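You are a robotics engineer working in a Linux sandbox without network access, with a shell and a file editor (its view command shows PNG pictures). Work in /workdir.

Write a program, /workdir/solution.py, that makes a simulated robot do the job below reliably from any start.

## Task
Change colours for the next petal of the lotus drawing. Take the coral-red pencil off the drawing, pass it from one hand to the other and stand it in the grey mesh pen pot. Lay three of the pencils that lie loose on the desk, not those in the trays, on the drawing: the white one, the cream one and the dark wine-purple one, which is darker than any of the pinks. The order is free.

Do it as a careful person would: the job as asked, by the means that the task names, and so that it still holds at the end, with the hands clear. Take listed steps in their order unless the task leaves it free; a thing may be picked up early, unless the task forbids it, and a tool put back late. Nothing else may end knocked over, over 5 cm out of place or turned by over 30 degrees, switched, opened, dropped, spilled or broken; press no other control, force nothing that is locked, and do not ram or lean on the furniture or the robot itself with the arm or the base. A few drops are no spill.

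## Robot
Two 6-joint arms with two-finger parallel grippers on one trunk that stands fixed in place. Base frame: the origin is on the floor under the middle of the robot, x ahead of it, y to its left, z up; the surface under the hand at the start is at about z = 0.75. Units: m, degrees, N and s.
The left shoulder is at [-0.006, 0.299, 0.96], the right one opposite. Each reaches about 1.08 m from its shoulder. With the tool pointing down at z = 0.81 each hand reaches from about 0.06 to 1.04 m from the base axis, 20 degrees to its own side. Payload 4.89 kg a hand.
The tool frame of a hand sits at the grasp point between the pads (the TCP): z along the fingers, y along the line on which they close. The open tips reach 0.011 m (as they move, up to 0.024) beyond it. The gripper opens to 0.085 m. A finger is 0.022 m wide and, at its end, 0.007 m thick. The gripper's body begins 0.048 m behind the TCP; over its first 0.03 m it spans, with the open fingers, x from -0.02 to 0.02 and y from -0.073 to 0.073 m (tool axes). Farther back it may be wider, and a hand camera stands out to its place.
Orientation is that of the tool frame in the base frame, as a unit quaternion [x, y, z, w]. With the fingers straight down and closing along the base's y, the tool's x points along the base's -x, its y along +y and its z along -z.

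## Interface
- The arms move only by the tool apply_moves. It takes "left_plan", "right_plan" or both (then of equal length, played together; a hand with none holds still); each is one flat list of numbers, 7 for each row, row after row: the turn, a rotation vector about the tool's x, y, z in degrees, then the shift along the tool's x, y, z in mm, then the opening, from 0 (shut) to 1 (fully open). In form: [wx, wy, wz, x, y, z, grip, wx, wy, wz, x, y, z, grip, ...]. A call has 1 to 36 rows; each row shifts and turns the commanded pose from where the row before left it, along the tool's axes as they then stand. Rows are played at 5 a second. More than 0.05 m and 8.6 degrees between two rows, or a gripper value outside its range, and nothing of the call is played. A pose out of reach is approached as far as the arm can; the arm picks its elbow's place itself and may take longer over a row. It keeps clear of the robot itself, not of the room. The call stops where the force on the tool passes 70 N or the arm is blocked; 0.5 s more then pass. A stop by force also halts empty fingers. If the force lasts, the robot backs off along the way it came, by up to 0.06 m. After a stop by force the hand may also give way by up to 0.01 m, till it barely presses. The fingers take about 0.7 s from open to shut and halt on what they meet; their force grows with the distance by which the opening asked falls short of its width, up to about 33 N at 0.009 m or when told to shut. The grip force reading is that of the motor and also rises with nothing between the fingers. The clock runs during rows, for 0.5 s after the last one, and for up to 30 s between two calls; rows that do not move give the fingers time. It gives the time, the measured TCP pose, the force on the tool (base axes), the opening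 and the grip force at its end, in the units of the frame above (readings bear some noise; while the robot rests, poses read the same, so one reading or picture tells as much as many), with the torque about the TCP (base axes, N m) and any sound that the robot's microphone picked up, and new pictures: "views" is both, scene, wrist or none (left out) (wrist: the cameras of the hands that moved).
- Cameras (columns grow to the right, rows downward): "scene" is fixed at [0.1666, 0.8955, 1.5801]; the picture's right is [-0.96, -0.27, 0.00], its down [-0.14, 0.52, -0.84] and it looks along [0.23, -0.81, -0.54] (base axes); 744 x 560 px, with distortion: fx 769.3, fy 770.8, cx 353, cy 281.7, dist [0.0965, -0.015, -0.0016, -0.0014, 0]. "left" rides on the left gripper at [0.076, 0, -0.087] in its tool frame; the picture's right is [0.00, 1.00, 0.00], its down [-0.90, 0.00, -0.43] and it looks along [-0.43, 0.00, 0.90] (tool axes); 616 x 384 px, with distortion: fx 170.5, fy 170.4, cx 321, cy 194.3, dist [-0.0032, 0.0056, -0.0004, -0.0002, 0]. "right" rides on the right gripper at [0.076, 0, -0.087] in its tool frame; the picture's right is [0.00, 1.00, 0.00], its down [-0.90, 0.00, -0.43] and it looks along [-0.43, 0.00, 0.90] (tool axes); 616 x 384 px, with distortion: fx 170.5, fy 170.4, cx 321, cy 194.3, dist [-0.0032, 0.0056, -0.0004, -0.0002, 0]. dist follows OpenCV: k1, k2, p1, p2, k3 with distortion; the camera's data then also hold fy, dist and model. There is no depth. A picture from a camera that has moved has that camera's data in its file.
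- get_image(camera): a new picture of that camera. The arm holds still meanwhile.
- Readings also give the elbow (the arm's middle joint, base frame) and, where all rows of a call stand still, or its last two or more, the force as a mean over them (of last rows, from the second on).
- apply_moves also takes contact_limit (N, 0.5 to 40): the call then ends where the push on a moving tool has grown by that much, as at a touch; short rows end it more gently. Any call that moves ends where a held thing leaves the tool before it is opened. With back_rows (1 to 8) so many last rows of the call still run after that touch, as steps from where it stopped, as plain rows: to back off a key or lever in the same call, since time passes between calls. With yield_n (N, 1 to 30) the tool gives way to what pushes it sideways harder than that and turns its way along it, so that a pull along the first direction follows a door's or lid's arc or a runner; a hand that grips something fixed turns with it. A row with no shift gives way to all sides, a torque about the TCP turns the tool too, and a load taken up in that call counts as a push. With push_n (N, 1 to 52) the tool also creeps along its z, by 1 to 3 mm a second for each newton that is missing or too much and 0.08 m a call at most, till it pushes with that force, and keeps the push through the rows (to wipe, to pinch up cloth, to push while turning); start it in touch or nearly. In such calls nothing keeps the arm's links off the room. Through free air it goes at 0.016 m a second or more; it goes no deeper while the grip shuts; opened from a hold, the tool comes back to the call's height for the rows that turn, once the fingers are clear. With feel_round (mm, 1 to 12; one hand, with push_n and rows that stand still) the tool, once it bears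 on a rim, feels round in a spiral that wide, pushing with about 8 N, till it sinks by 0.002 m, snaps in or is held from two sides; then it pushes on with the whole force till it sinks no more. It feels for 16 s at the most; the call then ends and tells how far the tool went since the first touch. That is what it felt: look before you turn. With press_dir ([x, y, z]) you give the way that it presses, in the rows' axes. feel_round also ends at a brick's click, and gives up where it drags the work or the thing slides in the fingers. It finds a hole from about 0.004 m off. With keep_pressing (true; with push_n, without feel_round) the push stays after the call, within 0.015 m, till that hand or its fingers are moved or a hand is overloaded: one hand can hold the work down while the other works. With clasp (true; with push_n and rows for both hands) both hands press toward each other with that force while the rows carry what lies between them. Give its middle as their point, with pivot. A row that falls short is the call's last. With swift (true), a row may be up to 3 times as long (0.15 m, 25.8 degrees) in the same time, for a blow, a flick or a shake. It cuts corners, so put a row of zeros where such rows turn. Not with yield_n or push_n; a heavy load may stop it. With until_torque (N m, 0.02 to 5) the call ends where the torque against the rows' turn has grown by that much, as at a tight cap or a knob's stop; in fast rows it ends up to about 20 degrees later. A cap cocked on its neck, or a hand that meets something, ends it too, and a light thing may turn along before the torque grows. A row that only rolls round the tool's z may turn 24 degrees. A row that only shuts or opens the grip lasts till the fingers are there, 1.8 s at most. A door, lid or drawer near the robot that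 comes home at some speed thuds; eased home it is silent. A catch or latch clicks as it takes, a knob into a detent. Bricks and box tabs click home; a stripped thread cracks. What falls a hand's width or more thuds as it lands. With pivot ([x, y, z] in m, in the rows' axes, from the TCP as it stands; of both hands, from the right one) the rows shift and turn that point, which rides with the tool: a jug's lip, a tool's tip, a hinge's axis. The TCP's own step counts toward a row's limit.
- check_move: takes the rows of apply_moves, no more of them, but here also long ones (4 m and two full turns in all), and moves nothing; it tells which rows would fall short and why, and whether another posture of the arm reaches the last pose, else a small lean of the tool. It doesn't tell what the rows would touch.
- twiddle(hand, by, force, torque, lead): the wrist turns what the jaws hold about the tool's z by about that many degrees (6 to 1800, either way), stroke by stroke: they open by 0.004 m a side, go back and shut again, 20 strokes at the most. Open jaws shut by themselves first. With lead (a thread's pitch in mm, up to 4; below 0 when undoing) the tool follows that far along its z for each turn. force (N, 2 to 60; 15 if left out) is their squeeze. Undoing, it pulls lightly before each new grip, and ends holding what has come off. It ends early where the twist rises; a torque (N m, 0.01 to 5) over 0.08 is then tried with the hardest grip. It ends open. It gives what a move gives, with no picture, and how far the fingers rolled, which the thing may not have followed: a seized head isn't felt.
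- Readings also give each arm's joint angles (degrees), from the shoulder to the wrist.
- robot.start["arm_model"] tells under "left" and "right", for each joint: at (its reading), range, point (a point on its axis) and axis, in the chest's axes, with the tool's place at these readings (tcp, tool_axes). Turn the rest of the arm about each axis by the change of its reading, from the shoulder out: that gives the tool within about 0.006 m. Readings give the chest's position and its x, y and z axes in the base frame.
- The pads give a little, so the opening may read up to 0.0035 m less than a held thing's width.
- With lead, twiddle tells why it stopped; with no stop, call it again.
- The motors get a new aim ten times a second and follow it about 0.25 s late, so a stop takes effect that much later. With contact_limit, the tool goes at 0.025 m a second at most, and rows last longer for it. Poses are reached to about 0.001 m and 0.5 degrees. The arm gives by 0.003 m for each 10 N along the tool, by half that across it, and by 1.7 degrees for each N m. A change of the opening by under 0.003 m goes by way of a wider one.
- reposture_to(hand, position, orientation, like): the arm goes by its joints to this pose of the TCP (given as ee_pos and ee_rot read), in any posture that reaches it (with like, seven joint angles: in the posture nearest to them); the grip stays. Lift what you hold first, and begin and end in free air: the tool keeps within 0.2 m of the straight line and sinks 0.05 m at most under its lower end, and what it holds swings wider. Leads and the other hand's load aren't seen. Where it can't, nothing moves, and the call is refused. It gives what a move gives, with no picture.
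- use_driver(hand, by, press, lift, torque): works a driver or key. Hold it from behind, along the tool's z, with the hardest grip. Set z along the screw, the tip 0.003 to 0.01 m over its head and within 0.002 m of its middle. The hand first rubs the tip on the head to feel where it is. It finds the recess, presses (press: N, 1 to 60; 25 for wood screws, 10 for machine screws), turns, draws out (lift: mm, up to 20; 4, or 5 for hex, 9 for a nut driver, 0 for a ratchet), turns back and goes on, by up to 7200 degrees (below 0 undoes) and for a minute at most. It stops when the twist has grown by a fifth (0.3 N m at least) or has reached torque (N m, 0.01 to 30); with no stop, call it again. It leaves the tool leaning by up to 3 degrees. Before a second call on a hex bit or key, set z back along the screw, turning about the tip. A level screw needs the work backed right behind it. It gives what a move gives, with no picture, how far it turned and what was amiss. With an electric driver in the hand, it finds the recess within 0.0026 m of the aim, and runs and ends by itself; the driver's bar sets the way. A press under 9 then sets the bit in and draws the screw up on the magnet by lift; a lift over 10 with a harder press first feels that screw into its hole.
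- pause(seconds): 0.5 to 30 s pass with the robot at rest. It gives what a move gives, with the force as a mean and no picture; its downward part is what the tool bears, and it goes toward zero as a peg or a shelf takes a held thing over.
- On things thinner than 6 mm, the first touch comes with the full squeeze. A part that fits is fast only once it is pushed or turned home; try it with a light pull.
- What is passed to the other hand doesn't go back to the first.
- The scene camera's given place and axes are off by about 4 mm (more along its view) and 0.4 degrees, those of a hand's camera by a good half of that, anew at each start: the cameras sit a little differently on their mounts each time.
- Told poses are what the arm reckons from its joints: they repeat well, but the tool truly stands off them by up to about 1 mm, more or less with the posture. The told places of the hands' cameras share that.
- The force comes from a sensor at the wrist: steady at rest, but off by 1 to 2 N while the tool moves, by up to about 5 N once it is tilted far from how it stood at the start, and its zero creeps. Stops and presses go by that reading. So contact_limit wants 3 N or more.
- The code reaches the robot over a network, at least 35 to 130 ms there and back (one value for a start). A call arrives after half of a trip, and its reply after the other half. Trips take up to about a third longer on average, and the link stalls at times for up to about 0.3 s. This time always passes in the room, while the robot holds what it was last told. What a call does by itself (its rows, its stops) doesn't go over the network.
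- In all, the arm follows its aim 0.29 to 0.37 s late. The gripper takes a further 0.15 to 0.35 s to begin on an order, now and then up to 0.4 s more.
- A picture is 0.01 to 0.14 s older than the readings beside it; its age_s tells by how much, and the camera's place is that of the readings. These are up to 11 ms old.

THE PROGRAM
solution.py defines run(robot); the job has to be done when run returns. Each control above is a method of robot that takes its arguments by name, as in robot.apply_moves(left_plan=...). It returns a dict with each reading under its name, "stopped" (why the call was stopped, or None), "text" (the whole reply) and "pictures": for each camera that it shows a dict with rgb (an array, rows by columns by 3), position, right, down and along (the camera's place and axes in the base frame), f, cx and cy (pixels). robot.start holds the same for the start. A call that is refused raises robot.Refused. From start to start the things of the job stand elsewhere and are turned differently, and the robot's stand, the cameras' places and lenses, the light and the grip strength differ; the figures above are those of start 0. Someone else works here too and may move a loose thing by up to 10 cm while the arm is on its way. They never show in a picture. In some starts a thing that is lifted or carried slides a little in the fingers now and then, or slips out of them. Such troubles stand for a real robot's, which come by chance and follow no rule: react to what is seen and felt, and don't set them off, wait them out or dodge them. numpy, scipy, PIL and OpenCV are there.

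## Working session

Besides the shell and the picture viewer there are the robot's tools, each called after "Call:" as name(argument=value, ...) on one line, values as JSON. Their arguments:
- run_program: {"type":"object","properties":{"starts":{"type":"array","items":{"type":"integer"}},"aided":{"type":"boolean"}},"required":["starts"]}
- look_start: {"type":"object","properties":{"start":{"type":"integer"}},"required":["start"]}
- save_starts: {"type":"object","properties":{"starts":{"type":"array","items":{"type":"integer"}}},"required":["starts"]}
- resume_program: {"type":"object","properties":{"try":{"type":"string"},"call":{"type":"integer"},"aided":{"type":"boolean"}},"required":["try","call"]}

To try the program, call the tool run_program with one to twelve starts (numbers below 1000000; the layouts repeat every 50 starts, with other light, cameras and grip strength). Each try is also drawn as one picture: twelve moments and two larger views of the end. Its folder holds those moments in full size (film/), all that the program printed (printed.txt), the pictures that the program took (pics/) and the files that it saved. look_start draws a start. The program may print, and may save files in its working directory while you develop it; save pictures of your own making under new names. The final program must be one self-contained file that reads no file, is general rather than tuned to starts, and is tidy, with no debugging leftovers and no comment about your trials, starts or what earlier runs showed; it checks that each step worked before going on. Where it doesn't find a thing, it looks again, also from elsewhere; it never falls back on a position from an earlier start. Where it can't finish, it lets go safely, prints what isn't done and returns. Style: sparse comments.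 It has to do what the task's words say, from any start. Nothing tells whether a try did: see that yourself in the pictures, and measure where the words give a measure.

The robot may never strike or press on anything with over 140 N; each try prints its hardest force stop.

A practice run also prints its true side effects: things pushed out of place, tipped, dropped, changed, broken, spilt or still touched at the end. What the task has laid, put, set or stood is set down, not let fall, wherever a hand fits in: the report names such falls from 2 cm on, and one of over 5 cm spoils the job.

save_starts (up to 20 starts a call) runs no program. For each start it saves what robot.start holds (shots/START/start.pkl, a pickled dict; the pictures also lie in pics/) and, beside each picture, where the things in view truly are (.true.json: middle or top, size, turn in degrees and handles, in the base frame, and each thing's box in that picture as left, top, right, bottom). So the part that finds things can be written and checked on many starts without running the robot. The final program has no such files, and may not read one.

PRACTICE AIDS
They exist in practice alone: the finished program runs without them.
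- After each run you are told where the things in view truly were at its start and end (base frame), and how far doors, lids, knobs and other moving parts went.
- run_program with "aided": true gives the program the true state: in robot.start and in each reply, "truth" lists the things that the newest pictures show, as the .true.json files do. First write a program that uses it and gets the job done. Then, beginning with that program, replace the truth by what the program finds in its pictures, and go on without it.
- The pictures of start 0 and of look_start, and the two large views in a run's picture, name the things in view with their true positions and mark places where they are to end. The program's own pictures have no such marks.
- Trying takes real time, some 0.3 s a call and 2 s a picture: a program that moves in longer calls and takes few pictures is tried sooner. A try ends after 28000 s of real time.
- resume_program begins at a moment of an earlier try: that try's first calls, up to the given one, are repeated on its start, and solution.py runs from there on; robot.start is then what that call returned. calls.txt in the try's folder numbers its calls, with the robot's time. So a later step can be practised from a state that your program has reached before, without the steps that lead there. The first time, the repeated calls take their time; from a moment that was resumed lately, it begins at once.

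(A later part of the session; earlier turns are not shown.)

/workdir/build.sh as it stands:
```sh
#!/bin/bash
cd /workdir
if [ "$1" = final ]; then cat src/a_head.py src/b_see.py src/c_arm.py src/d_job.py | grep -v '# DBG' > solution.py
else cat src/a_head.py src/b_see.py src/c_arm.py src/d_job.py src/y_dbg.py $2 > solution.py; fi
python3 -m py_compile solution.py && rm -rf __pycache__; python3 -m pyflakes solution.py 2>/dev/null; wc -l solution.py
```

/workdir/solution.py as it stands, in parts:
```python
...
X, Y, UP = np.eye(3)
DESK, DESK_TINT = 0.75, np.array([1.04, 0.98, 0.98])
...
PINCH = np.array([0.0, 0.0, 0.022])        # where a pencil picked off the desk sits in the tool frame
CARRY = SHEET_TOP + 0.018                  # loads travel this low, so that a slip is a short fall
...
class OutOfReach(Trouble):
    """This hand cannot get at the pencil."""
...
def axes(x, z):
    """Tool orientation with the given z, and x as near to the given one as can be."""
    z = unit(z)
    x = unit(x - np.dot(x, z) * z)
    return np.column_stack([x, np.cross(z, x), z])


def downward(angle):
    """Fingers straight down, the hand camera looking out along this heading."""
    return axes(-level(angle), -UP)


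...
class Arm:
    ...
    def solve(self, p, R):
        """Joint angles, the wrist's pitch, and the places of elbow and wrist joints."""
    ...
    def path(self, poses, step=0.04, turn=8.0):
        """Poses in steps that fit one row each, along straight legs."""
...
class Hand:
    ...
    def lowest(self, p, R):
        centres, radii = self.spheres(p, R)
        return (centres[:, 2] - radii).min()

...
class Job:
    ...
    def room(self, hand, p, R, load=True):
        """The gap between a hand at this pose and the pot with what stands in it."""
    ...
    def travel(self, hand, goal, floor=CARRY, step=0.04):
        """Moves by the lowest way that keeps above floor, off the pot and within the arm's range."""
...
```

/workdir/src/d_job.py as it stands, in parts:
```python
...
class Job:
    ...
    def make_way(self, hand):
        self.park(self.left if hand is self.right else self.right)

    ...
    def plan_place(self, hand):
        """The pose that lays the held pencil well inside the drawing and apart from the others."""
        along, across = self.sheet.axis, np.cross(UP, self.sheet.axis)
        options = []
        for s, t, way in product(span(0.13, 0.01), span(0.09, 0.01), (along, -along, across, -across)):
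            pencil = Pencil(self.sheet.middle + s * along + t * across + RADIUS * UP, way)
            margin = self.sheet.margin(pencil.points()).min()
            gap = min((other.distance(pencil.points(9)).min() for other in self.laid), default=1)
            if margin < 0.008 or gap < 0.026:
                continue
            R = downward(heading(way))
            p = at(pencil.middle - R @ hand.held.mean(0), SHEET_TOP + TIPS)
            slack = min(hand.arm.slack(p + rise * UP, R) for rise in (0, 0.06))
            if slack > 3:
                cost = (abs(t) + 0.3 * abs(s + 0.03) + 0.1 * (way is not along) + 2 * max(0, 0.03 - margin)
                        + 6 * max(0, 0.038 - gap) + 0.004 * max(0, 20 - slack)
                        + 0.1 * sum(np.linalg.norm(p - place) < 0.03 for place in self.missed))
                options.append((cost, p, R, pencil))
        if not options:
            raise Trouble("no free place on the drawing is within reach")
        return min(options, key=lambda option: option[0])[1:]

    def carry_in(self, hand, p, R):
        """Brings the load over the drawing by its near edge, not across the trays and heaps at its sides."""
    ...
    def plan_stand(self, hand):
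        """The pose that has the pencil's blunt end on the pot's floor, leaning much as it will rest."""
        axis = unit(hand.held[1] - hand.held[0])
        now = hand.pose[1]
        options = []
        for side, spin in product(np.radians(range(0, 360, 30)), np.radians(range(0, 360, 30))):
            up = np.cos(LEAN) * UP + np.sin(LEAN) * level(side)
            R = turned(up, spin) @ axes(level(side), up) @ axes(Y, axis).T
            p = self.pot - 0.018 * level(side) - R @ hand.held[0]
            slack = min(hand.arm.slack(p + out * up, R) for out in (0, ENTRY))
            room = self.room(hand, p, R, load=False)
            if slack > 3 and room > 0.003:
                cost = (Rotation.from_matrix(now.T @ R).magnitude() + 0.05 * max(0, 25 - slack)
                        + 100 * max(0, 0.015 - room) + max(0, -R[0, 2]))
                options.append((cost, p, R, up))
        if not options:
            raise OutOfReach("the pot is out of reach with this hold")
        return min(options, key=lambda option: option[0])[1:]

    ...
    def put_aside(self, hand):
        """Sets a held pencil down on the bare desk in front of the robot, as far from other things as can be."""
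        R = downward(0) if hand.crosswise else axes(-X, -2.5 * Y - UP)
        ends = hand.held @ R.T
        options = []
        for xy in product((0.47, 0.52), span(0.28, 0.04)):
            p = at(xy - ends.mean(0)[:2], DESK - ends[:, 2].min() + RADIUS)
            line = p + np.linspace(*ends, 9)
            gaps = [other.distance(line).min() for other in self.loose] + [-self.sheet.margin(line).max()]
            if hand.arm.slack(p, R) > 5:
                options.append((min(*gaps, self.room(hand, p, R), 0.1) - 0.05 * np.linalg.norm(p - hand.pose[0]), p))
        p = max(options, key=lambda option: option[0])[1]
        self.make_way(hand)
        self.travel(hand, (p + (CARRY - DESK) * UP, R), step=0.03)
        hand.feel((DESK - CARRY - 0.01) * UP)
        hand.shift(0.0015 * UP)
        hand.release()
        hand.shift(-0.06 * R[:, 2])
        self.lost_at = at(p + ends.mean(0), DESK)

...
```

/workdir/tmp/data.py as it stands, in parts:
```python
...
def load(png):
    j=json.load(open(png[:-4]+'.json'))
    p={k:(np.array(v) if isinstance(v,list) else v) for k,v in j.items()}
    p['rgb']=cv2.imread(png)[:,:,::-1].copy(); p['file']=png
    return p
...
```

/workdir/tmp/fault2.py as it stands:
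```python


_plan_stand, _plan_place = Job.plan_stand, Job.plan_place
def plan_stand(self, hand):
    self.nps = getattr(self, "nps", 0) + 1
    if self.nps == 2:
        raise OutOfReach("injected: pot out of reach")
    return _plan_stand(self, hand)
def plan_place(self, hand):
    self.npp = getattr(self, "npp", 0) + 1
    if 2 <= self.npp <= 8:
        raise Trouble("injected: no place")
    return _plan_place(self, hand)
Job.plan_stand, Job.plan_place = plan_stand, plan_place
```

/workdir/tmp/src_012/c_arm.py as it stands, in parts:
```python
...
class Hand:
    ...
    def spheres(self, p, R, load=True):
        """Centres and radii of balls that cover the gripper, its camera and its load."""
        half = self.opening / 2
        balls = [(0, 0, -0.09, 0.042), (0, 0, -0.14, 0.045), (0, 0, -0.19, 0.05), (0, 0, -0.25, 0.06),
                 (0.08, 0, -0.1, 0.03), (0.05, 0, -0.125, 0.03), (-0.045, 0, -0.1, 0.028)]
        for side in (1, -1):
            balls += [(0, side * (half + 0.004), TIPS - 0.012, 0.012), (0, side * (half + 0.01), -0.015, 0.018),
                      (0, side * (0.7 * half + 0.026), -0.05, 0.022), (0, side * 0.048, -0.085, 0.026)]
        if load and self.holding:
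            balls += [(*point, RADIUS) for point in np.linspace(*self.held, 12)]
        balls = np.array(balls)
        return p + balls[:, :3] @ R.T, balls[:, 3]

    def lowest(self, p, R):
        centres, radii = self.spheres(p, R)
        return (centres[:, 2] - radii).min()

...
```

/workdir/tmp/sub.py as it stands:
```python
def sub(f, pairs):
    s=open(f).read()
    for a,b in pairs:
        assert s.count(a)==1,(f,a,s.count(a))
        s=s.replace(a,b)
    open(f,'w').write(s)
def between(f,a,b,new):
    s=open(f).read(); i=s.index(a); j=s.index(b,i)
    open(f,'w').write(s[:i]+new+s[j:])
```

Call:
run_program(starts=[31,34,16,24])

```text
start 31: the program ran to its end; ended at 281 s after 175 calls; force stops 0; side effects: none; picture: runs/014_start31/film.png
truly, at the start (base frame, m): neon coral pencil middle [0.879, -0.215, 0.776], turned -104.0 degrees; pen pot middle [0.526, 0.182, 0.799], turned -24.0 degrees; white pencil middle [0.481, -0.262, 0.754], turned 39.0 degrees; lotus drawing middle [0.896, -0.122, 0.772], its own corners [[0.726, -0.034, 0.772], [0.766, -0.262, 0.772], [1.066, -0.209, 0.772], [1.026, 0.018, 0.772]], 100% lying open; cream pencil middle [0.371, -0.075, 0.754], turned 113.0 degrees; mulberry pencil middle [0.505, 0.01, 0.754], turned 155.0 degrees; tangerine pencil middle [0.626, -0.446, 0.754], turned -88.0 degrees; magenta pencil middle [0.652, -0.438, 0.754], turned -91.0 degrees; pumpkin pencil middle [0.717, 0.14, 0.757], turned -104.0 degrees; blush pencil middle [0.725, 0.139, 0.757], turned -104.0 degrees; rose pink pencil middle [0.678, -0.43, 0.754], turned -87.0 degrees; peach pencil middle [0.733, 0.136, 0.757], turned -104.0 degrees; salmon pencil middle [0.741, 0.135, 0.757], turned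 -104.0 degrees; jasmine yellow pencil middle [0.788, 0.122, 0.757], turned -104.0 degrees; amber pencil middle [0.706, 0.04, 0.754], turned -12.0 degrees; marigold pencil middle [0.804, 0.12, 0.757], turned -104.0 degrees
truly, at the end (base frame, m): neon coral pencil middle [0.524, 0.198, 0.826], turned -89.0 degrees; pen pot middle [0.526, 0.181, 0.799], turned -24.0 degrees; white pencil middle [0.867, -0.131, 0.776], turned 10.0 degrees; lotus drawing middle [0.896, -0.123, 0.772], its own corners [[0.725, -0.037, 0.772], [0.767, -0.264, 0.772], [1.067, -0.209, 0.772], [1.025, 0.018, 0.772]], 100% lying open; cream pencil middle [0.871, -0.18, 0.776], turned 10.0 degrees; mulberry pencil middle [0.86, -0.092, 0.776], turned -170.0 degrees; tangerine pencil middle [0.626, -0.446, 0.754], turned -88.0 degrees; magenta pencil middle [0.652, -0.438, 0.754], turned -91.0 degrees; binder clip's jaw middle [0.701, 0.591, 0.766], turned to -0.0 degrees (shut 0.0, open 40.0); binder clip middle [0.696, 0.588, 0.757], turned -60.0 degrees; eraser middle [0.7, -0.6, 0.756], turned -65.0 degrees; rose pink pencil middle [0.678, -0.43, 0.754], turned -87.0 degrees
truly, parts that move: binder clip's jaw turns from 0 (shut) to 40 (open) degrees: -0 at the start, -0 to -0 on the way, -0 at the end; sketchbook cover turns from 0 (shut) to 185 (open) degrees: -0 at the start, -0 to -0 on the way, -0 at the end; binder clip's jaw turns from 0 (shut) to 40 (open) degrees: -0 at the start, -0 to -0 on the way, -0 at the end; binder clip's jaw turns from 0 (shut) to 40 (open) degrees: -0 at the start, -0 to -0 on the way, -0 at the end; swatch book cover turns from 0 (shut) to 185 (open) degrees: -0 at the start, -0 to -0 on the way, -0 at the end
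Trying again: injected: pot out of reach.
Trying again: injected: no place.
Trying again: injected: no place.
Trying again: injected: no place.
Trying again: injected: no place.
Trying again: injected: no place.
Trying again: injected: no place.
Trying again: injected: no place.

start 34: the program ran to its end; ended at 250 s after 149 calls; force stops 0; side effects: none; picture: runs/014_start34/film.png
truly, at the start (base frame, m): neon coral pencil middle [0.829, -0.215, 0.776], turned -104.0 degrees; pen pot middle [0.523, 0.32, 0.799], turned -169.0 degrees; white pencil middle [0.457, -0.303, 0.754], turned 87.0 degrees; lotus drawing middle [0.846, -0.122, 0.772], its own corners [[0.676, -0.034, 0.772], [0.716, -0.262, 0.772], [1.016, -0.209, 0.772], [0.976, 0.018, 0.772]], 100% lying open; cream pencil middle [0.358, -0.018, 0.754], turned -1.0 degrees; mulberry pencil middle [0.343, -0.199, 0.754], turned 50.0 degrees; tangerine pencil middle [0.576, -0.446, 0.754], turned -88.0 degrees; magenta pencil middle [0.602, -0.438, 0.754], turned -91.0 degrees; rose pink pencil middle [0.628, -0.43, 0.754], turned -87.0 degrees; jet black pencil middle [0.739, -0.416, 0.768], turned 93.0 degrees; peat pencil middle [0.747, -0.415, 0.768], turned 93.0 degrees; iron grey pencil middle [0.755, -0.415, 0.768], turned 93.0 degrees; pumpkin pencil middle [0.667, 0.14, 0.757], turned -104.0 degrees; blush pencil middle [0.675, 0.139, 0.757], turned -104.0 degrees; swatch book cover middle [0.743, -0.444, 0.76], turned to -0.0 degrees (shut 0.0, open 185.0); soot pencil middle [0.763, -0.414, 0.768], turned 93.0 degrees
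truly, at the end (base frame, m): neon coral pencil middle [0.525, 0.334, 0.826], turned -89.0 degrees; pen pot middle [0.525, 0.318, 0.799], turned -169.0 degrees; white pencil middle [0.819, -0.132, 0.776], turned 10.0 degrees; lotus drawing middle [0.846, -0.122, 0.772], its own corners [[0.676, -0.034, 0.772], [0.716, -0.262, 0.772], [1.016, -0.209, 0.772], [0.976, 0.018, 0.772]], 100% lying open; cream pencil middle [0.824, -0.18, 0.776], turned 10.0 degrees; mulberry pencil middle [0.811, -0.091, 0.776], turned 10.0 degrees; tangerine pencil middle [0.576, -0.446, 0.754], turned -88.0 degrees; binder clip's jaw middle [0.651, 0.591, 0.766], turned to -0.0 degrees (shut 0.0, open 40.0); magenta pencil middle [0.602, -0.438, 0.754], turned -91.0 degrees; binder clip middle [0.646, 0.588, 0.757], turned -60.0 degrees; eraser middle [0.65, -0.6, 0.756], turned -65.0 degrees; rose pink pencil middle [0.628, -0.43, 0.754], turned -87.0 degrees; binder clip's jaw middle [0.69, 0.641, 0.766], turned to -0.0 degrees (shut 0.0, open 40.0); blending stump middle [0.589, -0.76, 0.755], turned -82.0 degrees; binder clip middle [0.691, 0.636, 0.757], turned 10.0 degrees
truly, parts that move: swatch book cover turns from 0 (shut) to 185 (open) degrees: -0 at the start, -0 to -0 on the way, -0 at the end; binder clip's jaw turns from 0 (shut) to 40 (open) degrees: -0 at the start, -0 to -0 on the way, -0 at the end; binder clip's jaw turns from 0 (shut) to 40 (open) degrees: -0 at the start, -0 to -0 on the way, -0 at the end; sketchbook cover turns from 0 (shut) to 185 (open) degrees: -0 at the start, -0 to -0 on the way, -0 at the end; binder clip's jaw turns from 0 (shut) to 40 (open) degrees: -0 at the start, -0 to -0 on the way, -0 at the end
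Trying again: the left arm was stopped.
Trying again: injected: no place.
Trying again: injected: no place.
Trying again: injected: no place.
Trying again: injected: no place.
Trying again: injected: no place.
Trying again: injected: no place.
Trying again: injected: no place.

start 16: the program ran to its end; ended at 271 s after 176 calls; force stops 0; side effects: none; picture: runs/014_start16/film.png
truly, at the start (base frame, m): neon coral pencil middle [0.829, -0.265, 0.776], turned -104.0 degrees; pen pot middle [0.444, 0.187, 0.799], turned -60.0 degrees; white pencil middle [0.517, -0.337, 0.754], turned 113.0 degrees; lotus drawing middle [0.846, -0.172, 0.772], its own corners [[0.676, -0.084, 0.772], [0.716, -0.312, 0.772], [1.016, -0.26, 0.772], [0.976, -0.032, 0.772]], 100% lying open; cream pencil middle [0.53, 0.088, 0.754], turned -4.0 degrees; mulberry pencil middle [0.44, -0.147, 0.754], turned -4.0 degrees; rose pink pencil middle [0.628, -0.48, 0.754], turned -87.0 degrees; magenta pencil middle [0.602, -0.488, 0.754], turned -91.0 degrees; jet black pencil middle [0.739, -0.466, 0.768], turned 93.0 degrees; peat pencil middle [0.747, -0.465, 0.768], turned 93.0 degrees; tangerine pencil middle [0.576, -0.496, 0.754], turned -88.0 degrees; iron grey pencil middle [0.755, -0.466, 0.768], turned 93.0 degrees; soot pencil middle [0.763, -0.464, 0.768], turned 93.0 degrees; onyx pencil middle [0.771, -0.463, 0.768], turned 93.0 degrees; swatch book cover middle [0.743, -0.494, 0.76], turned to -0.0 degrees (shut 0.0, open 185.0); charcoal pencil middle [0.779, -0.464, 0.768], turned 93.0 degrees
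truly, at the end (base frame, m): neon coral pencil middle [0.444, 0.201, 0.826], turned -90.0 degrees; pen pot middle [0.444, 0.185, 0.799], turned -60.0 degrees; white pencil middle [0.815, -0.179, 0.776], turned -170.0 degrees; lotus drawing middle [0.846, -0.171, 0.772], its own corners [[0.676, -0.083, 0.772], [0.715, -0.311, 0.772], [1.016, -0.26, 0.772], [0.977, -0.032, 0.772]], 100% lying open; cream pencil middle [0.808, -0.139, 0.776], turned 10.0 degrees; mulberry pencil middle [0.822, -0.217, 0.776], turned 10.0 degrees; tangerine pencil middle [0.576, -0.496, 0.754], turned -88.0 degrees; magenta pencil middle [0.602, -0.488, 0.754], turned -91.0 degrees; binder clip's jaw middle [0.651, 0.541, 0.766], turned to -0.0 degrees (shut 0.0, open 40.0); rose pink pencil middle [0.628, -0.48, 0.754], turned -87.0 degrees; binder clip middle [0.647, 0.538, 0.757], turned -60.0 degrees; eraser middle [0.65, -0.65, 0.756], turned -65.0 degrees; binder clip's jaw middle [0.69, 0.591, 0.766], turned to -0.0 degrees (shut 0.0, open 40.0); binder clip middle [0.691, 0.586, 0.757], turned 10.0 degrees
truly, parts that move: swatch book cover turns from 0 (shut) to 185 (open) degrees: -0 at the start, -0 to -0 on the way, -0 at the end; binder clip's jaw turns from 0 (shut) to 40 (open) degrees: -0 at the start, -0 to -0 on the way, -0 at the end; binder clip's jaw turns from 0 (shut) to 40 (open) degrees: -0 at the start, -0 to -0 on the way, -0 at the end; binder clip's jaw turns from 0 (shut) to 40 (open) degrees: -0 at the start, -0 to -0 on the way, -0 at the end; sketchbook cover turns from 0 (shut) to 185 (open) degrees: -0 at the start, -0 to -0 on the way, -0 at the end
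Trying again: injected: pot out of reach.
Trying again: injected: no place.
Trying again: injected: no place.
Trying again: injected: no place.
Trying again: injected: no place.
Trying again: injected: no place.
Trying again: injected: no place.
Trying again: injected: no place.

start 24: the program ran to its end; ended at 294 s after 175 calls; force stops 0; side effects: none; picture: runs/014_start24/film.png
truly, at the start (base frame, m): neon coral pencil middle [0.879, -0.165, 0.776], turned -104.0 degrees; pen pot middle [0.602, 0.193, 0.799], turned -131.0 degrees; white pencil middle [0.569, -0.309, 0.754], turned -109.0 degrees; lotus drawing middle [0.896, -0.072, 0.772], its own corners [[0.726, 0.016, 0.772], [0.766, -0.212, 0.772], [1.066, -0.16, 0.772], [1.026, 0.068, 0.772]], 100% lying open; cream pencil middle [0.708, -0.11, 0.754], turned -89.0 degrees; mulberry pencil middle [0.42, -0.057, 0.754], turned 155.0 degrees; magenta pencil middle [0.652, -0.388, 0.754], turned -91.0 degrees; tangerine pencil middle [0.626, -0.396, 0.754], turned -88.0 degrees; rose pink pencil middle [0.678, -0.38, 0.754], turned -87.0 degrees; pumpkin pencil middle [0.717, 0.19, 0.757], turned -104.0 degrees; amber pencil middle [0.706, 0.09, 0.754], turned -12.0 degrees; burnt umber pencil middle [0.702, 0.074, 0.754], turned -12.0 degrees; blush pencil middle [0.725, 0.189, 0.757], turned -104.0 degrees; peach pencil middle [0.733, 0.186, 0.757], turned -104.0 degrees; jet black pencil middle [0.789, -0.366, 0.768], turned 93.0 degrees; lemon yellow pencil middle [0.707, 0.055, 0.754], turned -11.0 degrees
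truly, at the end (base frame, m): neon coral pencil middle [0.605, 0.215, 0.826], turned -99.0 degrees; pen pot middle [0.604, 0.199, 0.799], turned -126.0 degrees; white pencil middle [0.863, -0.078, 0.776], turned -169.0 degrees; lotus drawing middle [0.896, -0.072, 0.772], its own corners [[0.726, 0.016, 0.772], [0.765, -0.212, 0.772], [1.066, -0.16, 0.772], [1.026, 0.068, 0.772]], 100% lying open; cream pencil middle [0.871, -0.119, 0.776], turned -170.0 degrees; mulberry pencil middle [0.856, -0.038, 0.776], turned -169.0 degrees; tangerine pencil middle [0.626, -0.396, 0.754], turned -88.0 degrees; blending stump middle [0.639, -0.71, 0.755], turned -82.0 degrees; eraser middle [0.7, -0.55, 0.756], turned -65.0 degrees; magenta pencil middle [0.652, -0.388, 0.754], turned -91.0 degrees; binder clip's jaw middle [0.701, 0.641, 0.766], turned to -0.0 degrees (shut 0.0, open 40.0)
truly, parts that move: binder clip's jaw turns from 0 (shut) to 40 (open) degrees: -0 at the start, -0 to -0 on the way, -0 at the end; sketchbook cover turns from 0 (shut) to 185 (open) degrees: -0 at the start, -0 to -0 on the way, -0 at the end; swatch book cover turns from 0 (shut) to 185 (open) degrees: -0 at the start, -0 to -0 on the way, -0 at the end
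Trying again: injected: pot out of reach.
Trying again: injected: no place.
Trying again: injected: no place.
Trying again: injected: no place.
Trying again: injected: no place.
Trying again: injected: no place.
Trying again: injected: no place.
Trying again: injected: no place.
```

```bash
cd /workdir; grep -n -v -E "^  (map|near)" runs/014_start34/log.txt | sed -n 1,75p | cut -c1-220; sed -n 28,60p runs/014_start34/calls.txt | cut -c1-200
```

```text
1:PIC 1 left 4.2 0.0853 [0.4264 0.2886 1.0008]
2:locate [0.52  0.318 0.756] 0.71
3:PIC 2 right 10.6 0.0853 [ 0.8423 -0.1338  1.0621]
4:pot [0.656 0.302 0.756] 0.06
5:sheet Sheet(middle=array([ 0.847, -0.126,  0.772]), axis=array([0.9848, 0.1736, 0.    ]), score=0.7159452524611459)
6:PIC 3 right 13.5 0.0853 [ 0.7664 -0.1303  0.993 ]
7:pot [0.648 0.288 0.756] 0.0
8:PIC 4 right 16.5 0.0853 [ 0.6163 -0.1294  0.9931]
9:pot [0.658 0.314 0.756] 0.07
10:PIC 5 right 19.2 0.0853 [ 0.4664 -0.1298  0.9936]
11:pot [0.522 0.316 0.756] 0.46
20:PIC 6 right 23.2 0.0853 [ 0.8808 -0.2058  0.9081]
21:pot [0.32  0.118 0.756] 0.0
25:PIC 7 right 26.3 0.0217 [ 0.8279 -0.2208  0.836 ]
26:aim red [ 0.829 -0.218  0.776] 76° L172 w7.5 c[216  70  80] h0.07 l4.85 a0.26 s0.85 W [ 0.8275 -0.2201  0.7964] 0.022
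27:stop 30.2 stopped in row 11 (right hand): the force on the tool changed by as much as was asked; the commanded pose now lies on the row's li 0.0853 0.0217
28:touch [-0.0001  0.0003  0.0003]
29:PIC 8 right 41.2 0.0077 [ 0.5003 -0.1662  0.8759]
30:PIC 9 left 41.2 0.0453 [ 0.4999 -0.0295  0.9803]
31:offer [ 0.083 -0.089] 0.9891858630710177 -0.001181818181818182 -0.30303030303030304
32:PIC 10 left 59.8 0.0077 [0.521  0.4097 1.026 ]
33:pot [0.524 0.318 0.756] 0.67
34:detour left 4 -0.0020953362483234553 [0.521  0.4097 1.026 ] [ 0.5206 -0.0952  0.8517]
35:stop 65.6 stopped in row 20 (left hand): the arm was blocked (forearm on something outside); the commanded pose is now the measured one 0.0077 0.0295
36:TROUBLE 65.6 the left arm was stopped
37:PIC 11 left 71.3 0.0077 [0.5231 0.4089 1.0254]
38:pot [0.526 0.318 0.756] 0.69
39:entry [ 0.0026  0.      0.1557 -0.0003  0.     -0.0163] [ 0.0029 -0.      0.0001] [0.     0.3746 0.9272]
40:stop 80.8 stopped in row 12 (left hand): the force on the tool changed by as much as was asked; the commanded pose now lies on the row's lin 0.0077 0.0295
41:stood -0.0026069851606593405
42:PIC 12 left 87.2 0.0853 [0.5023 0.3235 1.0063]
43:pot [0.526 0.316 0.756] 0.62
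44:locate [0.526 0.316 0.756] 0.62
45:PIC 13 left 89.2 0.0853 [0.5036 0.3044 1.0066]
46:pot [0.526 0.318 0.756] 0.61
47:standing [0.5276 0.3365 0.8287] [0.0522 0.5968 0.8007] 1.0
48:PIC 14 right 94.3 0.0853 [ 0.509  -0.2893  0.8871]
49:pot [0.634 0.296 0.756] 0.0
52:PIC 15 right 97.6 0.0217 [ 0.4557 -0.3039  0.8138]
53:aim pale [ 0.457 -0.303  0.754] -93° L176 w7.0 c[213 209 206] h-1.05 l4.05 a1.00 s0.91 W [ 0.4554 -0.304   0.7744] 0.022
54:stop 101.6 stopped in row 12 (right hand): the force on the tool changed by as much as was asked; the commanded pose now lies on the row's li 0.0853 0.0217
55:touch [-0.0001 -0.0002 -0.0007]
56:PIC 16 right 112.6 0.0077 [ 0.8172 -0.1329  0.8173]
57:over [ 0.8175 -0.1312  0.7964] Sheet(middle=array([ 0.844, -0.123,  0.772]), axis=array([0.9848, 0.1736, 0.    ]), score=0.4804001486722)
58:stop 116.0 stopped in row 13 (right hand): the force on the tool changed by as much as was asked; the commanded pose now lies on the row's li 0.0853 0.0077
59:down 0.0010000000000000009 0.0077
60:PIC 17 right 121.2 0.0217 [ 0.8184 -0.1311  0.8579]
61:laid 0 pale [ 0.822 -0.136  0.776] -170° L166 w5.5 c[131 118 120] h0.09 l4.51 a0.00 s0.75 W
62:PIC 18 right 124.8 0.0853 [0.3886 0.0271 0.8846]
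63:pot [0.484 0.296 0.756] 0.0
65:PIC 19 right 127.4 0.0223 [ 0.3583 -0.0197  0.8152]
66:aim pale [ 0.359 -0.019  0.754] 179° L171 w6.0 c[204 189 158] h-2.08 l3.99 a1.00 s0.91 W [ 0.3575 -0.0198  0.7744] 0.022
67:stop 131.5 stopped in row 12 (right hand): the force on the tool changed by as much as was asked; the commanded pose now lies on the row's li 0.0853 0.0223
68:touch [-0.0002 -0.0007 -0.0008]
69:TROUBLE 135.7 injected: no place
70:TROUBLE 136.7 injected: no place
71:TROUBLE 137.8 injected: no place
72:TROUBLE 138.8 injected: no place
73:TROUBLE 139.8 injected: no place
74:TROUBLE 140.8 injected: no place
75:TROUBLE 141.8 injected: no place
76:stop 151.0 stopped in row 24 (right hand): the force on the tool changed by as much as was asked; the commanded pose now lies on the row's li 0.0853 0.0077
77:PIC 20 right 157.7 0.0853 [ 0.3863 -0.1646  0.8863]
78:pot [0.326 0.118 0.756] 0.0
81:PIC 21 right 160.3 0.0217 [ 0.3422 -0.2002  0.8141]
82:aim wine [ 0.343 -0.199  0.754] -130° L174 w4.5 c[130  45  75] h0.36 l2.80 a1.00 s0.82 W [ 0.3425 -0.2002  0.7744] 0.022
83:stop 164.3 stopped in row 11 (right hand): the force on the tool changed by as much as was asked; the commanded pose now lies on the row's li 0.0853 0.0217
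84:touch [ 0.0001  0.0001 -0.0004]
85:PIC 22 right 173.1 0.0077 [ 0.8106 -0.0912  0.8165]
86:over [ 0.8105 -0.0918  0.7964] Sheet(middle=array([ 0.835, -0.132,  0.772]), axis=array([1., 0., 0.]), score=0.39279773172235505)
87:stop 176.6 stopped in row 13 (right hand): the force on the tool changed by as much as was asked; the commanded pose now lies on the row's li 0.0853 0.0077
88:down 0.00039999999999995595 0.0077
89:PIC 23 right 181.8 0.0223 [ 0.81   -0.0921  0.857 ]
90:laid 0 wine [ 0.811 -0.092  0.776] -170° L176 w7.5 c[89 26 47] h0.33 l2.71 a0.00 s0.92 W
91:PIC 24 right 183.9 0.0853 [ 0.8095 -0.1404  1.0636]
28 47.9 s apply_moves
29 49.7 s apply_moves
30 51.1 s apply_moves
31 54.7 s apply_moves
32 59.8 s apply_moves
33 59.9 s get_image
34 65.6 s apply_moves
35 66.6 s apply_moves
36 71.3 s apply_moves
37 71.4 s get_image
38 72.5 s apply_moves
39 77.9 s apply_moves
40 80.8 s apply_moves
41 84.2 s apply_moves
42 85.6 s apply_moves
43 87.2 s apply_moves
44 87.3 s get_image
45 89.2 s apply_moves
46 89.3 s get_image
47 91.7 s apply_moves
48 94.3 s apply_moves
49 94.4 s get_image
50 97.6 s apply_moves
51 97.7 s get_image
52 98.7 s apply_moves
53 101.6 s apply_moves
54 102.6 s apply_moves
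55 104.6 s apply_moves
56 106.0 s apply_moves
57 109.2 s apply_moves
58 112.6 s apply_moves
59 112.7 s get_image
60 116.0 s apply_moves
```

View /workdir/runs/014_start34/film.png

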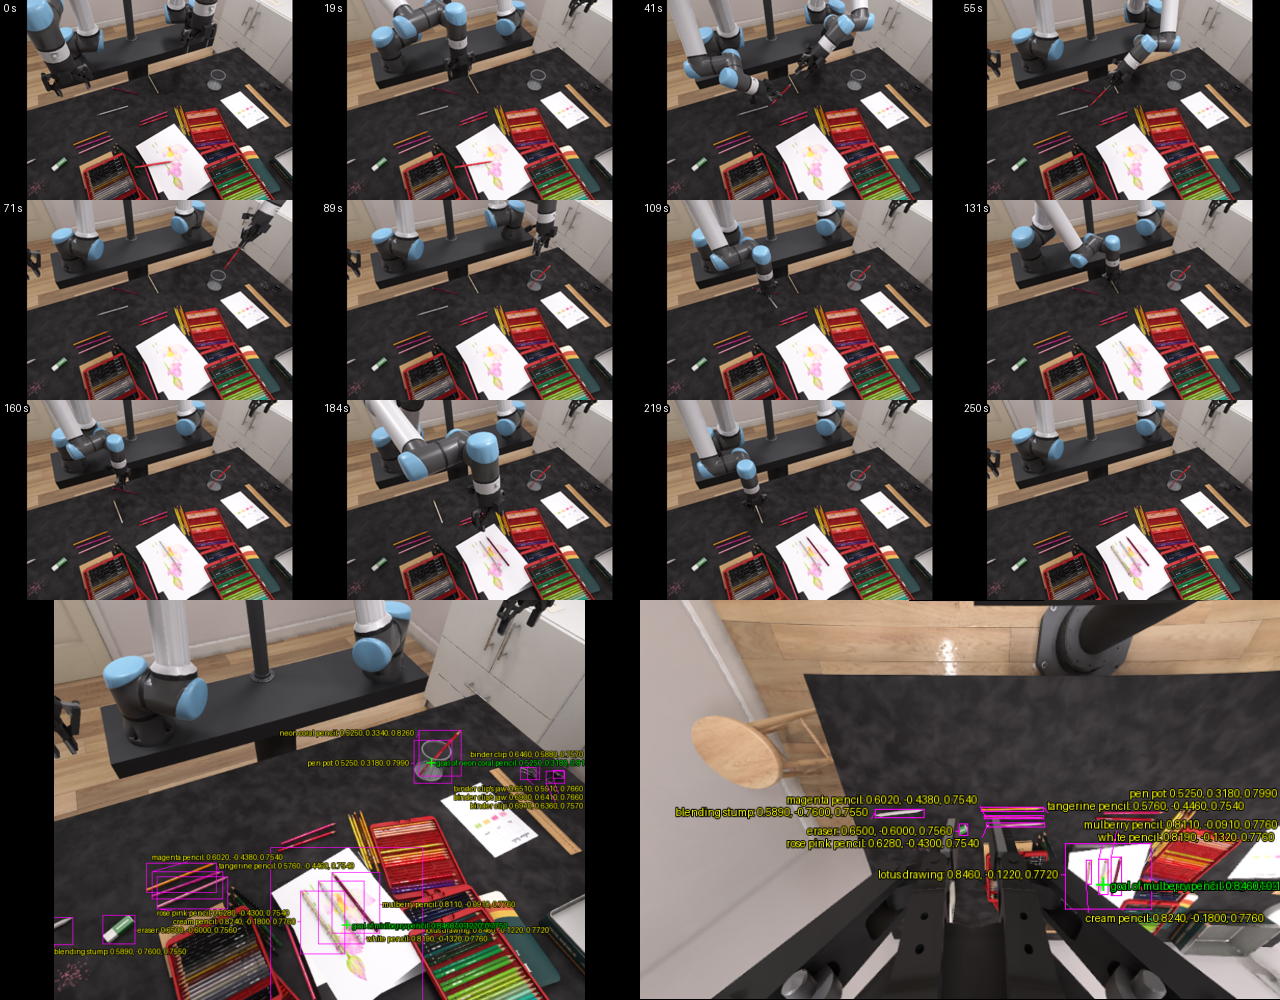

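```bash
cd /workdir; ls shots | tr '\n' ' '; cat > tmp/t20.py <<'E'
import pickle,sys
exec(open('solution.py').read())
def log(*a): print(*a)
class Rb: pass
rb=Rb(); rb.start=pickle.load(open('shots/21/start.pkl','rb'))
job=Job(rb); h=job.left; job.pot=np.array([0.524,0.318,0.756])
h.held=np.array([[0.0026,0,0.1557],[0,0,-0.0163]]); h.opening=0
up=np.array([0,0.3746,0.9272])
job.state=dict(job.state); job.state['left_ee_pos']=[0.521,0.4097,1.026]
job.state['left_ee_rot']=Rotation.from_matrix(axes(-X,-up)).as_quat()
def go(*poses,step=0.04):
    for i,(p,R) in enumerate(h.arm.path([h.pose,*poses],step)):
        j=h.arm.solve(p,R)[2]
        print(i,p.round(3),'w1',j[1].round(3),'w2',j[2].round(3),'w',j[3].round(3),'room %.3f low %.3f'%(job.room(h,p,R),h.lowest(p,R)))
h.go=go
job.travel(h,(np.array([0.5206,-0.0952,0.8517]),axes(-X,-2.5*Y-UP)),step=0.03)
E
python3 tmp/t20.py
```

```text
0 1 10 11 12 13 14 15 16 17 18 19 2 20 21 22 23 24 25 26 27 28 29 3 30 31 32 33 34 4 5 6 7 8 9 detour left 4 -0.0021832836358932836 [0.521  0.4097 1.026 ] [ 0.5206 -0.0952  0.8517]
0 [0.521 0.41  1.026] w1 [0.373 0.576 1.268] w2 [0.433 0.456 1.268] w [0.521 0.5   1.25 ] room 0.030 low 0.878
1 [0.521 0.382 1.019] w1 [0.366 0.558 1.254] w2 [0.421 0.436 1.254] w [0.511 0.476 1.241] room 0.023 low 0.871
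2 [0.521 0.354 1.011] w1 [0.359 0.54  1.24 ] w2 [0.409 0.416 1.24 ] w [0.502 0.453 1.231] room 0.018 low 0.866
3 [0.521 0.326 1.004] w1 [0.355 0.524 1.224] w2 [0.399 0.398 1.224] w [0.493 0.431 1.22 ] room 0.023 low 0.861
4 [0.521 0.298 0.996] w1 [0.351 0.509 1.207] w2 [0.39  0.38  1.207] w [0.486 0.41  1.208] room 0.049 low 0.856
5 [0.521 0.269 0.989] w1 [0.349 0.494 1.19 ] w2 [0.383 0.364 1.19 ] w [0.479 0.389 1.195] room 0.075 low 0.852
6 [0.521 0.241 0.981] w1 [0.349 0.48  1.171] w2 [0.377 0.349 1.171] w [0.474 0.369 1.181] room 0.099 low 0.848
7 [0.521 0.213 0.974] w1 [0.351 0.466 1.152] w2 [0.372 0.334 1.152] w [0.47  0.349 1.167] room 0.121 low 0.845
8 [0.521 0.185 0.966] w1 [0.355 0.453 1.133] w2 [0.37  0.32  1.133] w [0.467 0.33  1.152] room 0.125 low 0.842
9 [0.521 0.157 0.959] w1 [0.36  0.439 1.112] w2 [0.369 0.306 1.112] w [0.466 0.312 1.137] room 0.120 low 0.840
10 [0.521 0.129 0.951] w1 [0.368 0.425 1.091] w2 [0.37  0.291 1.091] w [0.466 0.293 1.121] room 0.116 low 0.838
11 [0.521 0.101 0.944] w1 [0.377 0.411 1.07 ] w2 [0.374 0.277 1.07 ] w [0.467 0.274 1.104] room 0.119 low 0.837
12 [0.521 0.073 0.936] w1 [0.388 0.396 1.049] w2 [0.379 0.262 1.049] w [0.471 0.256 1.087] room 0.127 low 0.835
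13 [0.521 0.045 0.929] w1 [0.401 0.38  1.027] w2 [0.386 0.247 1.027] w [0.475 0.236 1.07 ] room 0.140 low 0.834
14 [0.521 0.017 0.921] w1 [0.416 0.363 1.005] w2 [0.395 0.231 1.005] w [0.482 0.217 1.052] room 0.157 low 0.833
15 [ 0.521 -0.011  0.914] w1 [0.432 0.345 0.984] w2 [0.405 0.213 0.984] w [0.489 0.196 1.035] room 0.147 low 0.832
16 [ 0.521 -0.039  0.907] w1 [0.449 0.325 0.962] w2 [0.417 0.195 0.962] w [0.498 0.175 1.017] room 0.139 low 0.832
17 [ 0.521 -0.067  0.899] w1 [0.467 0.304 0.941] w2 [0.431 0.175 0.941] w [0.509 0.153 0.999] room 0.135 low 0.831
18 [ 0.521 -0.095  0.892] w1 [0.487 0.281 0.92 ] w2 [0.445 0.154 0.92 ] w [0.521 0.129 0.982] room 0.136 low 0.830
19 [ 0.521 -0.095  0.872] w1 [0.487 0.281 0.9  ] w2 [0.445 0.154 0.9  ] w [0.521 0.129 0.962] room 0.123 low 0.810
20 [ 0.521 -0.095  0.852] w1 [0.487 0.281 0.88 ] w2 [0.445 0.154 0.88 ] w [0.521 0.129 0.942] room 0.111 low 0.790
```

```bash
cd /workdir; PYTHONPATH=tmp python3 - <<'E'
from sub import *
sub('src/c_arm.py',[
('"""Centres and radii of balls that cover the gripper, its camera and its load."""','"""Centres and radii of balls that cover the wrist, the gripper, its camera and its load."""'),
('''        balls = np.array(balls)
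        return p + balls[:, :3] @ R.T, balls[:, 3]

    def lowest(self, p, R):
        centres, radii = self.spheres(p, R)
''','''        balls, wrist = np.array(balls), self.arm.solve(p, R)[2][1:]
        return np.vstack([p + balls[:, :3] @ R.T, wrist]), np.append(balls[:, 3], [0.07, 0.065, 0.06])

    def lowest(self, p, R, load=True):
        centres, radii = self.spheres(p, R, load)
''')])
sub('src/d_job.py',[
("            if slack > 3 and room > 0.003:\n","            if slack > 3 and room > 0.003 and hand.lowest(p, R, load=False) > CARRY:\n"),
("""        p = max(options, key=lambda option: option[0])[1]
        self.make_way(hand)
""","""        if not options:
            raise OutOfReach("there is no place to set the pencil down")
        p = max(options, key=lambda option: option[0])[1]
        self.make_way(hand)
"""),
])
E
./build.sh dev; python3 tmp/t20.py | tail -8
cat > tmp/t21.py <<'E'
import pickle,sys,time
exec(open('solution.py').read())
def log(*a): pass
class Rb: pass
rb=Rb(); rb.start=pickle.load(open('shots/21/start.pkl','rb'))
for px in (0.3,0.36,0.45,0.55,0.62,0.7):
  row=''
  for py in (0.05,0.15,0.25,0.35,0.42,0.5):
    job=Job(rb); h=job.left; job.pot=np.array([px,py,0.756]); h.opening=0
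    job.state=dict(job.state); job.state['left_ee_pos']=[0.5,0.0,0.9]
    o=''
    for held,R0 in ((np.array([[0,0,0.156],[0,0,-0.016]]),axes(-X,-Y-UP)),(PINCH+np.outer([0.141,-0.031],X),downward(0)),(PINCH+np.outer([-0.141,0.031],X),downward(0)),(PINCH+np.outer([-0.086,0.086],X),downward(0))):
        h.held=held; job.state['left_ee_rot']=Rotation.from_matrix(R0).as_quat()
        try:
            p,R,up=job.plan_stand(h); o+=' %3.0f'%(1000*(h.lowest(p,R,False)-DESK))
        except Trouble: o+='  --'
    row+=o+' |'
  print(px,row)
E
python3 tmp/t21.py
```

```text
1121 solution.py
11 [0.521 0.101 0.919] w1 [0.377 0.411 1.046] w2 [0.374 0.277 1.046] w [0.467 0.274 1.08 ] room 0.100 low 0.812
12 [0.521 0.073 0.91 ] w1 [0.388 0.396 1.022] w2 [0.379 0.262 1.022] w [0.471 0.256 1.061] room 0.110 low 0.809
13 [0.521 0.045 0.9  ] w1 [0.401 0.38  0.998] w2 [0.386 0.247 0.998] w [0.475 0.236 1.041] room 0.109 low 0.805
14 [0.521 0.017 0.89 ] w1 [0.416 0.363 0.974] w2 [0.395 0.231 0.974] w [0.482 0.217 1.021] room 0.078 low 0.802
15 [ 0.521 -0.011  0.881] w1 [0.432 0.345 0.95 ] w2 [0.405 0.213 0.95 ] w [0.489 0.196 1.002] room 0.047 low 0.799
16 [ 0.521 -0.039  0.871] w1 [0.449 0.325 0.927] w2 [0.417 0.195 0.927] w [0.498 0.175 0.982] room 0.016 low 0.796
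17 [ 0.521 -0.067  0.861] w1 [0.467 0.304 0.903] w2 [0.431 0.175 0.903] w [0.509 0.153 0.962] room -0.012 low 0.793
18 [ 0.521 -0.095  0.852] w1 [0.487 0.281 0.88 ] w2 [0.445 0.154 0.88 ] w [0.521 0.129 0.942] room -0.035 low 0.790
0.3  126  78  90  -- | 126  71  90  -- | 126  72  90  -- | 126  55 107  -- | 126  55  67  -- | 126  55  90  -- |
0.36  126  78  90  -- | 126  64  90  -- | 126  78  90  -- | 126  55  67  -- | 126  55  90  -- | 126  72  90  -- |
0.45  126  78  90  -- | 126  61  90  -- | 126  78 107  -- | 126  63  90  -- | 126  55  90  -- | 126  70  90  -- |
0.55  126  76  90  -- | 126  74 107  -- | 126  78 107  -- | 126  62 107  -- | 126  60  90  -- | 126  78  90  -- |
0.62  126  75  90  -- | 126  74 107  -- | 126  73 107  -- | 126  73 107  -- | 126  74  67  -- | 126  76  90  -- |
0.7  126  75 107  -- | 126  73 113  -- | 126  73 107  -- | 126  73 107  -- | 126  74 107  -- | 126  75  90  -- |
```

```bash
cd /workdir; sed -i 's/if 2 <= self.npp <= 8:/if False:/' tmp/fault2.py; ./build.sh dev tmp/fault2.py
```

```text
1135 solution.py
```

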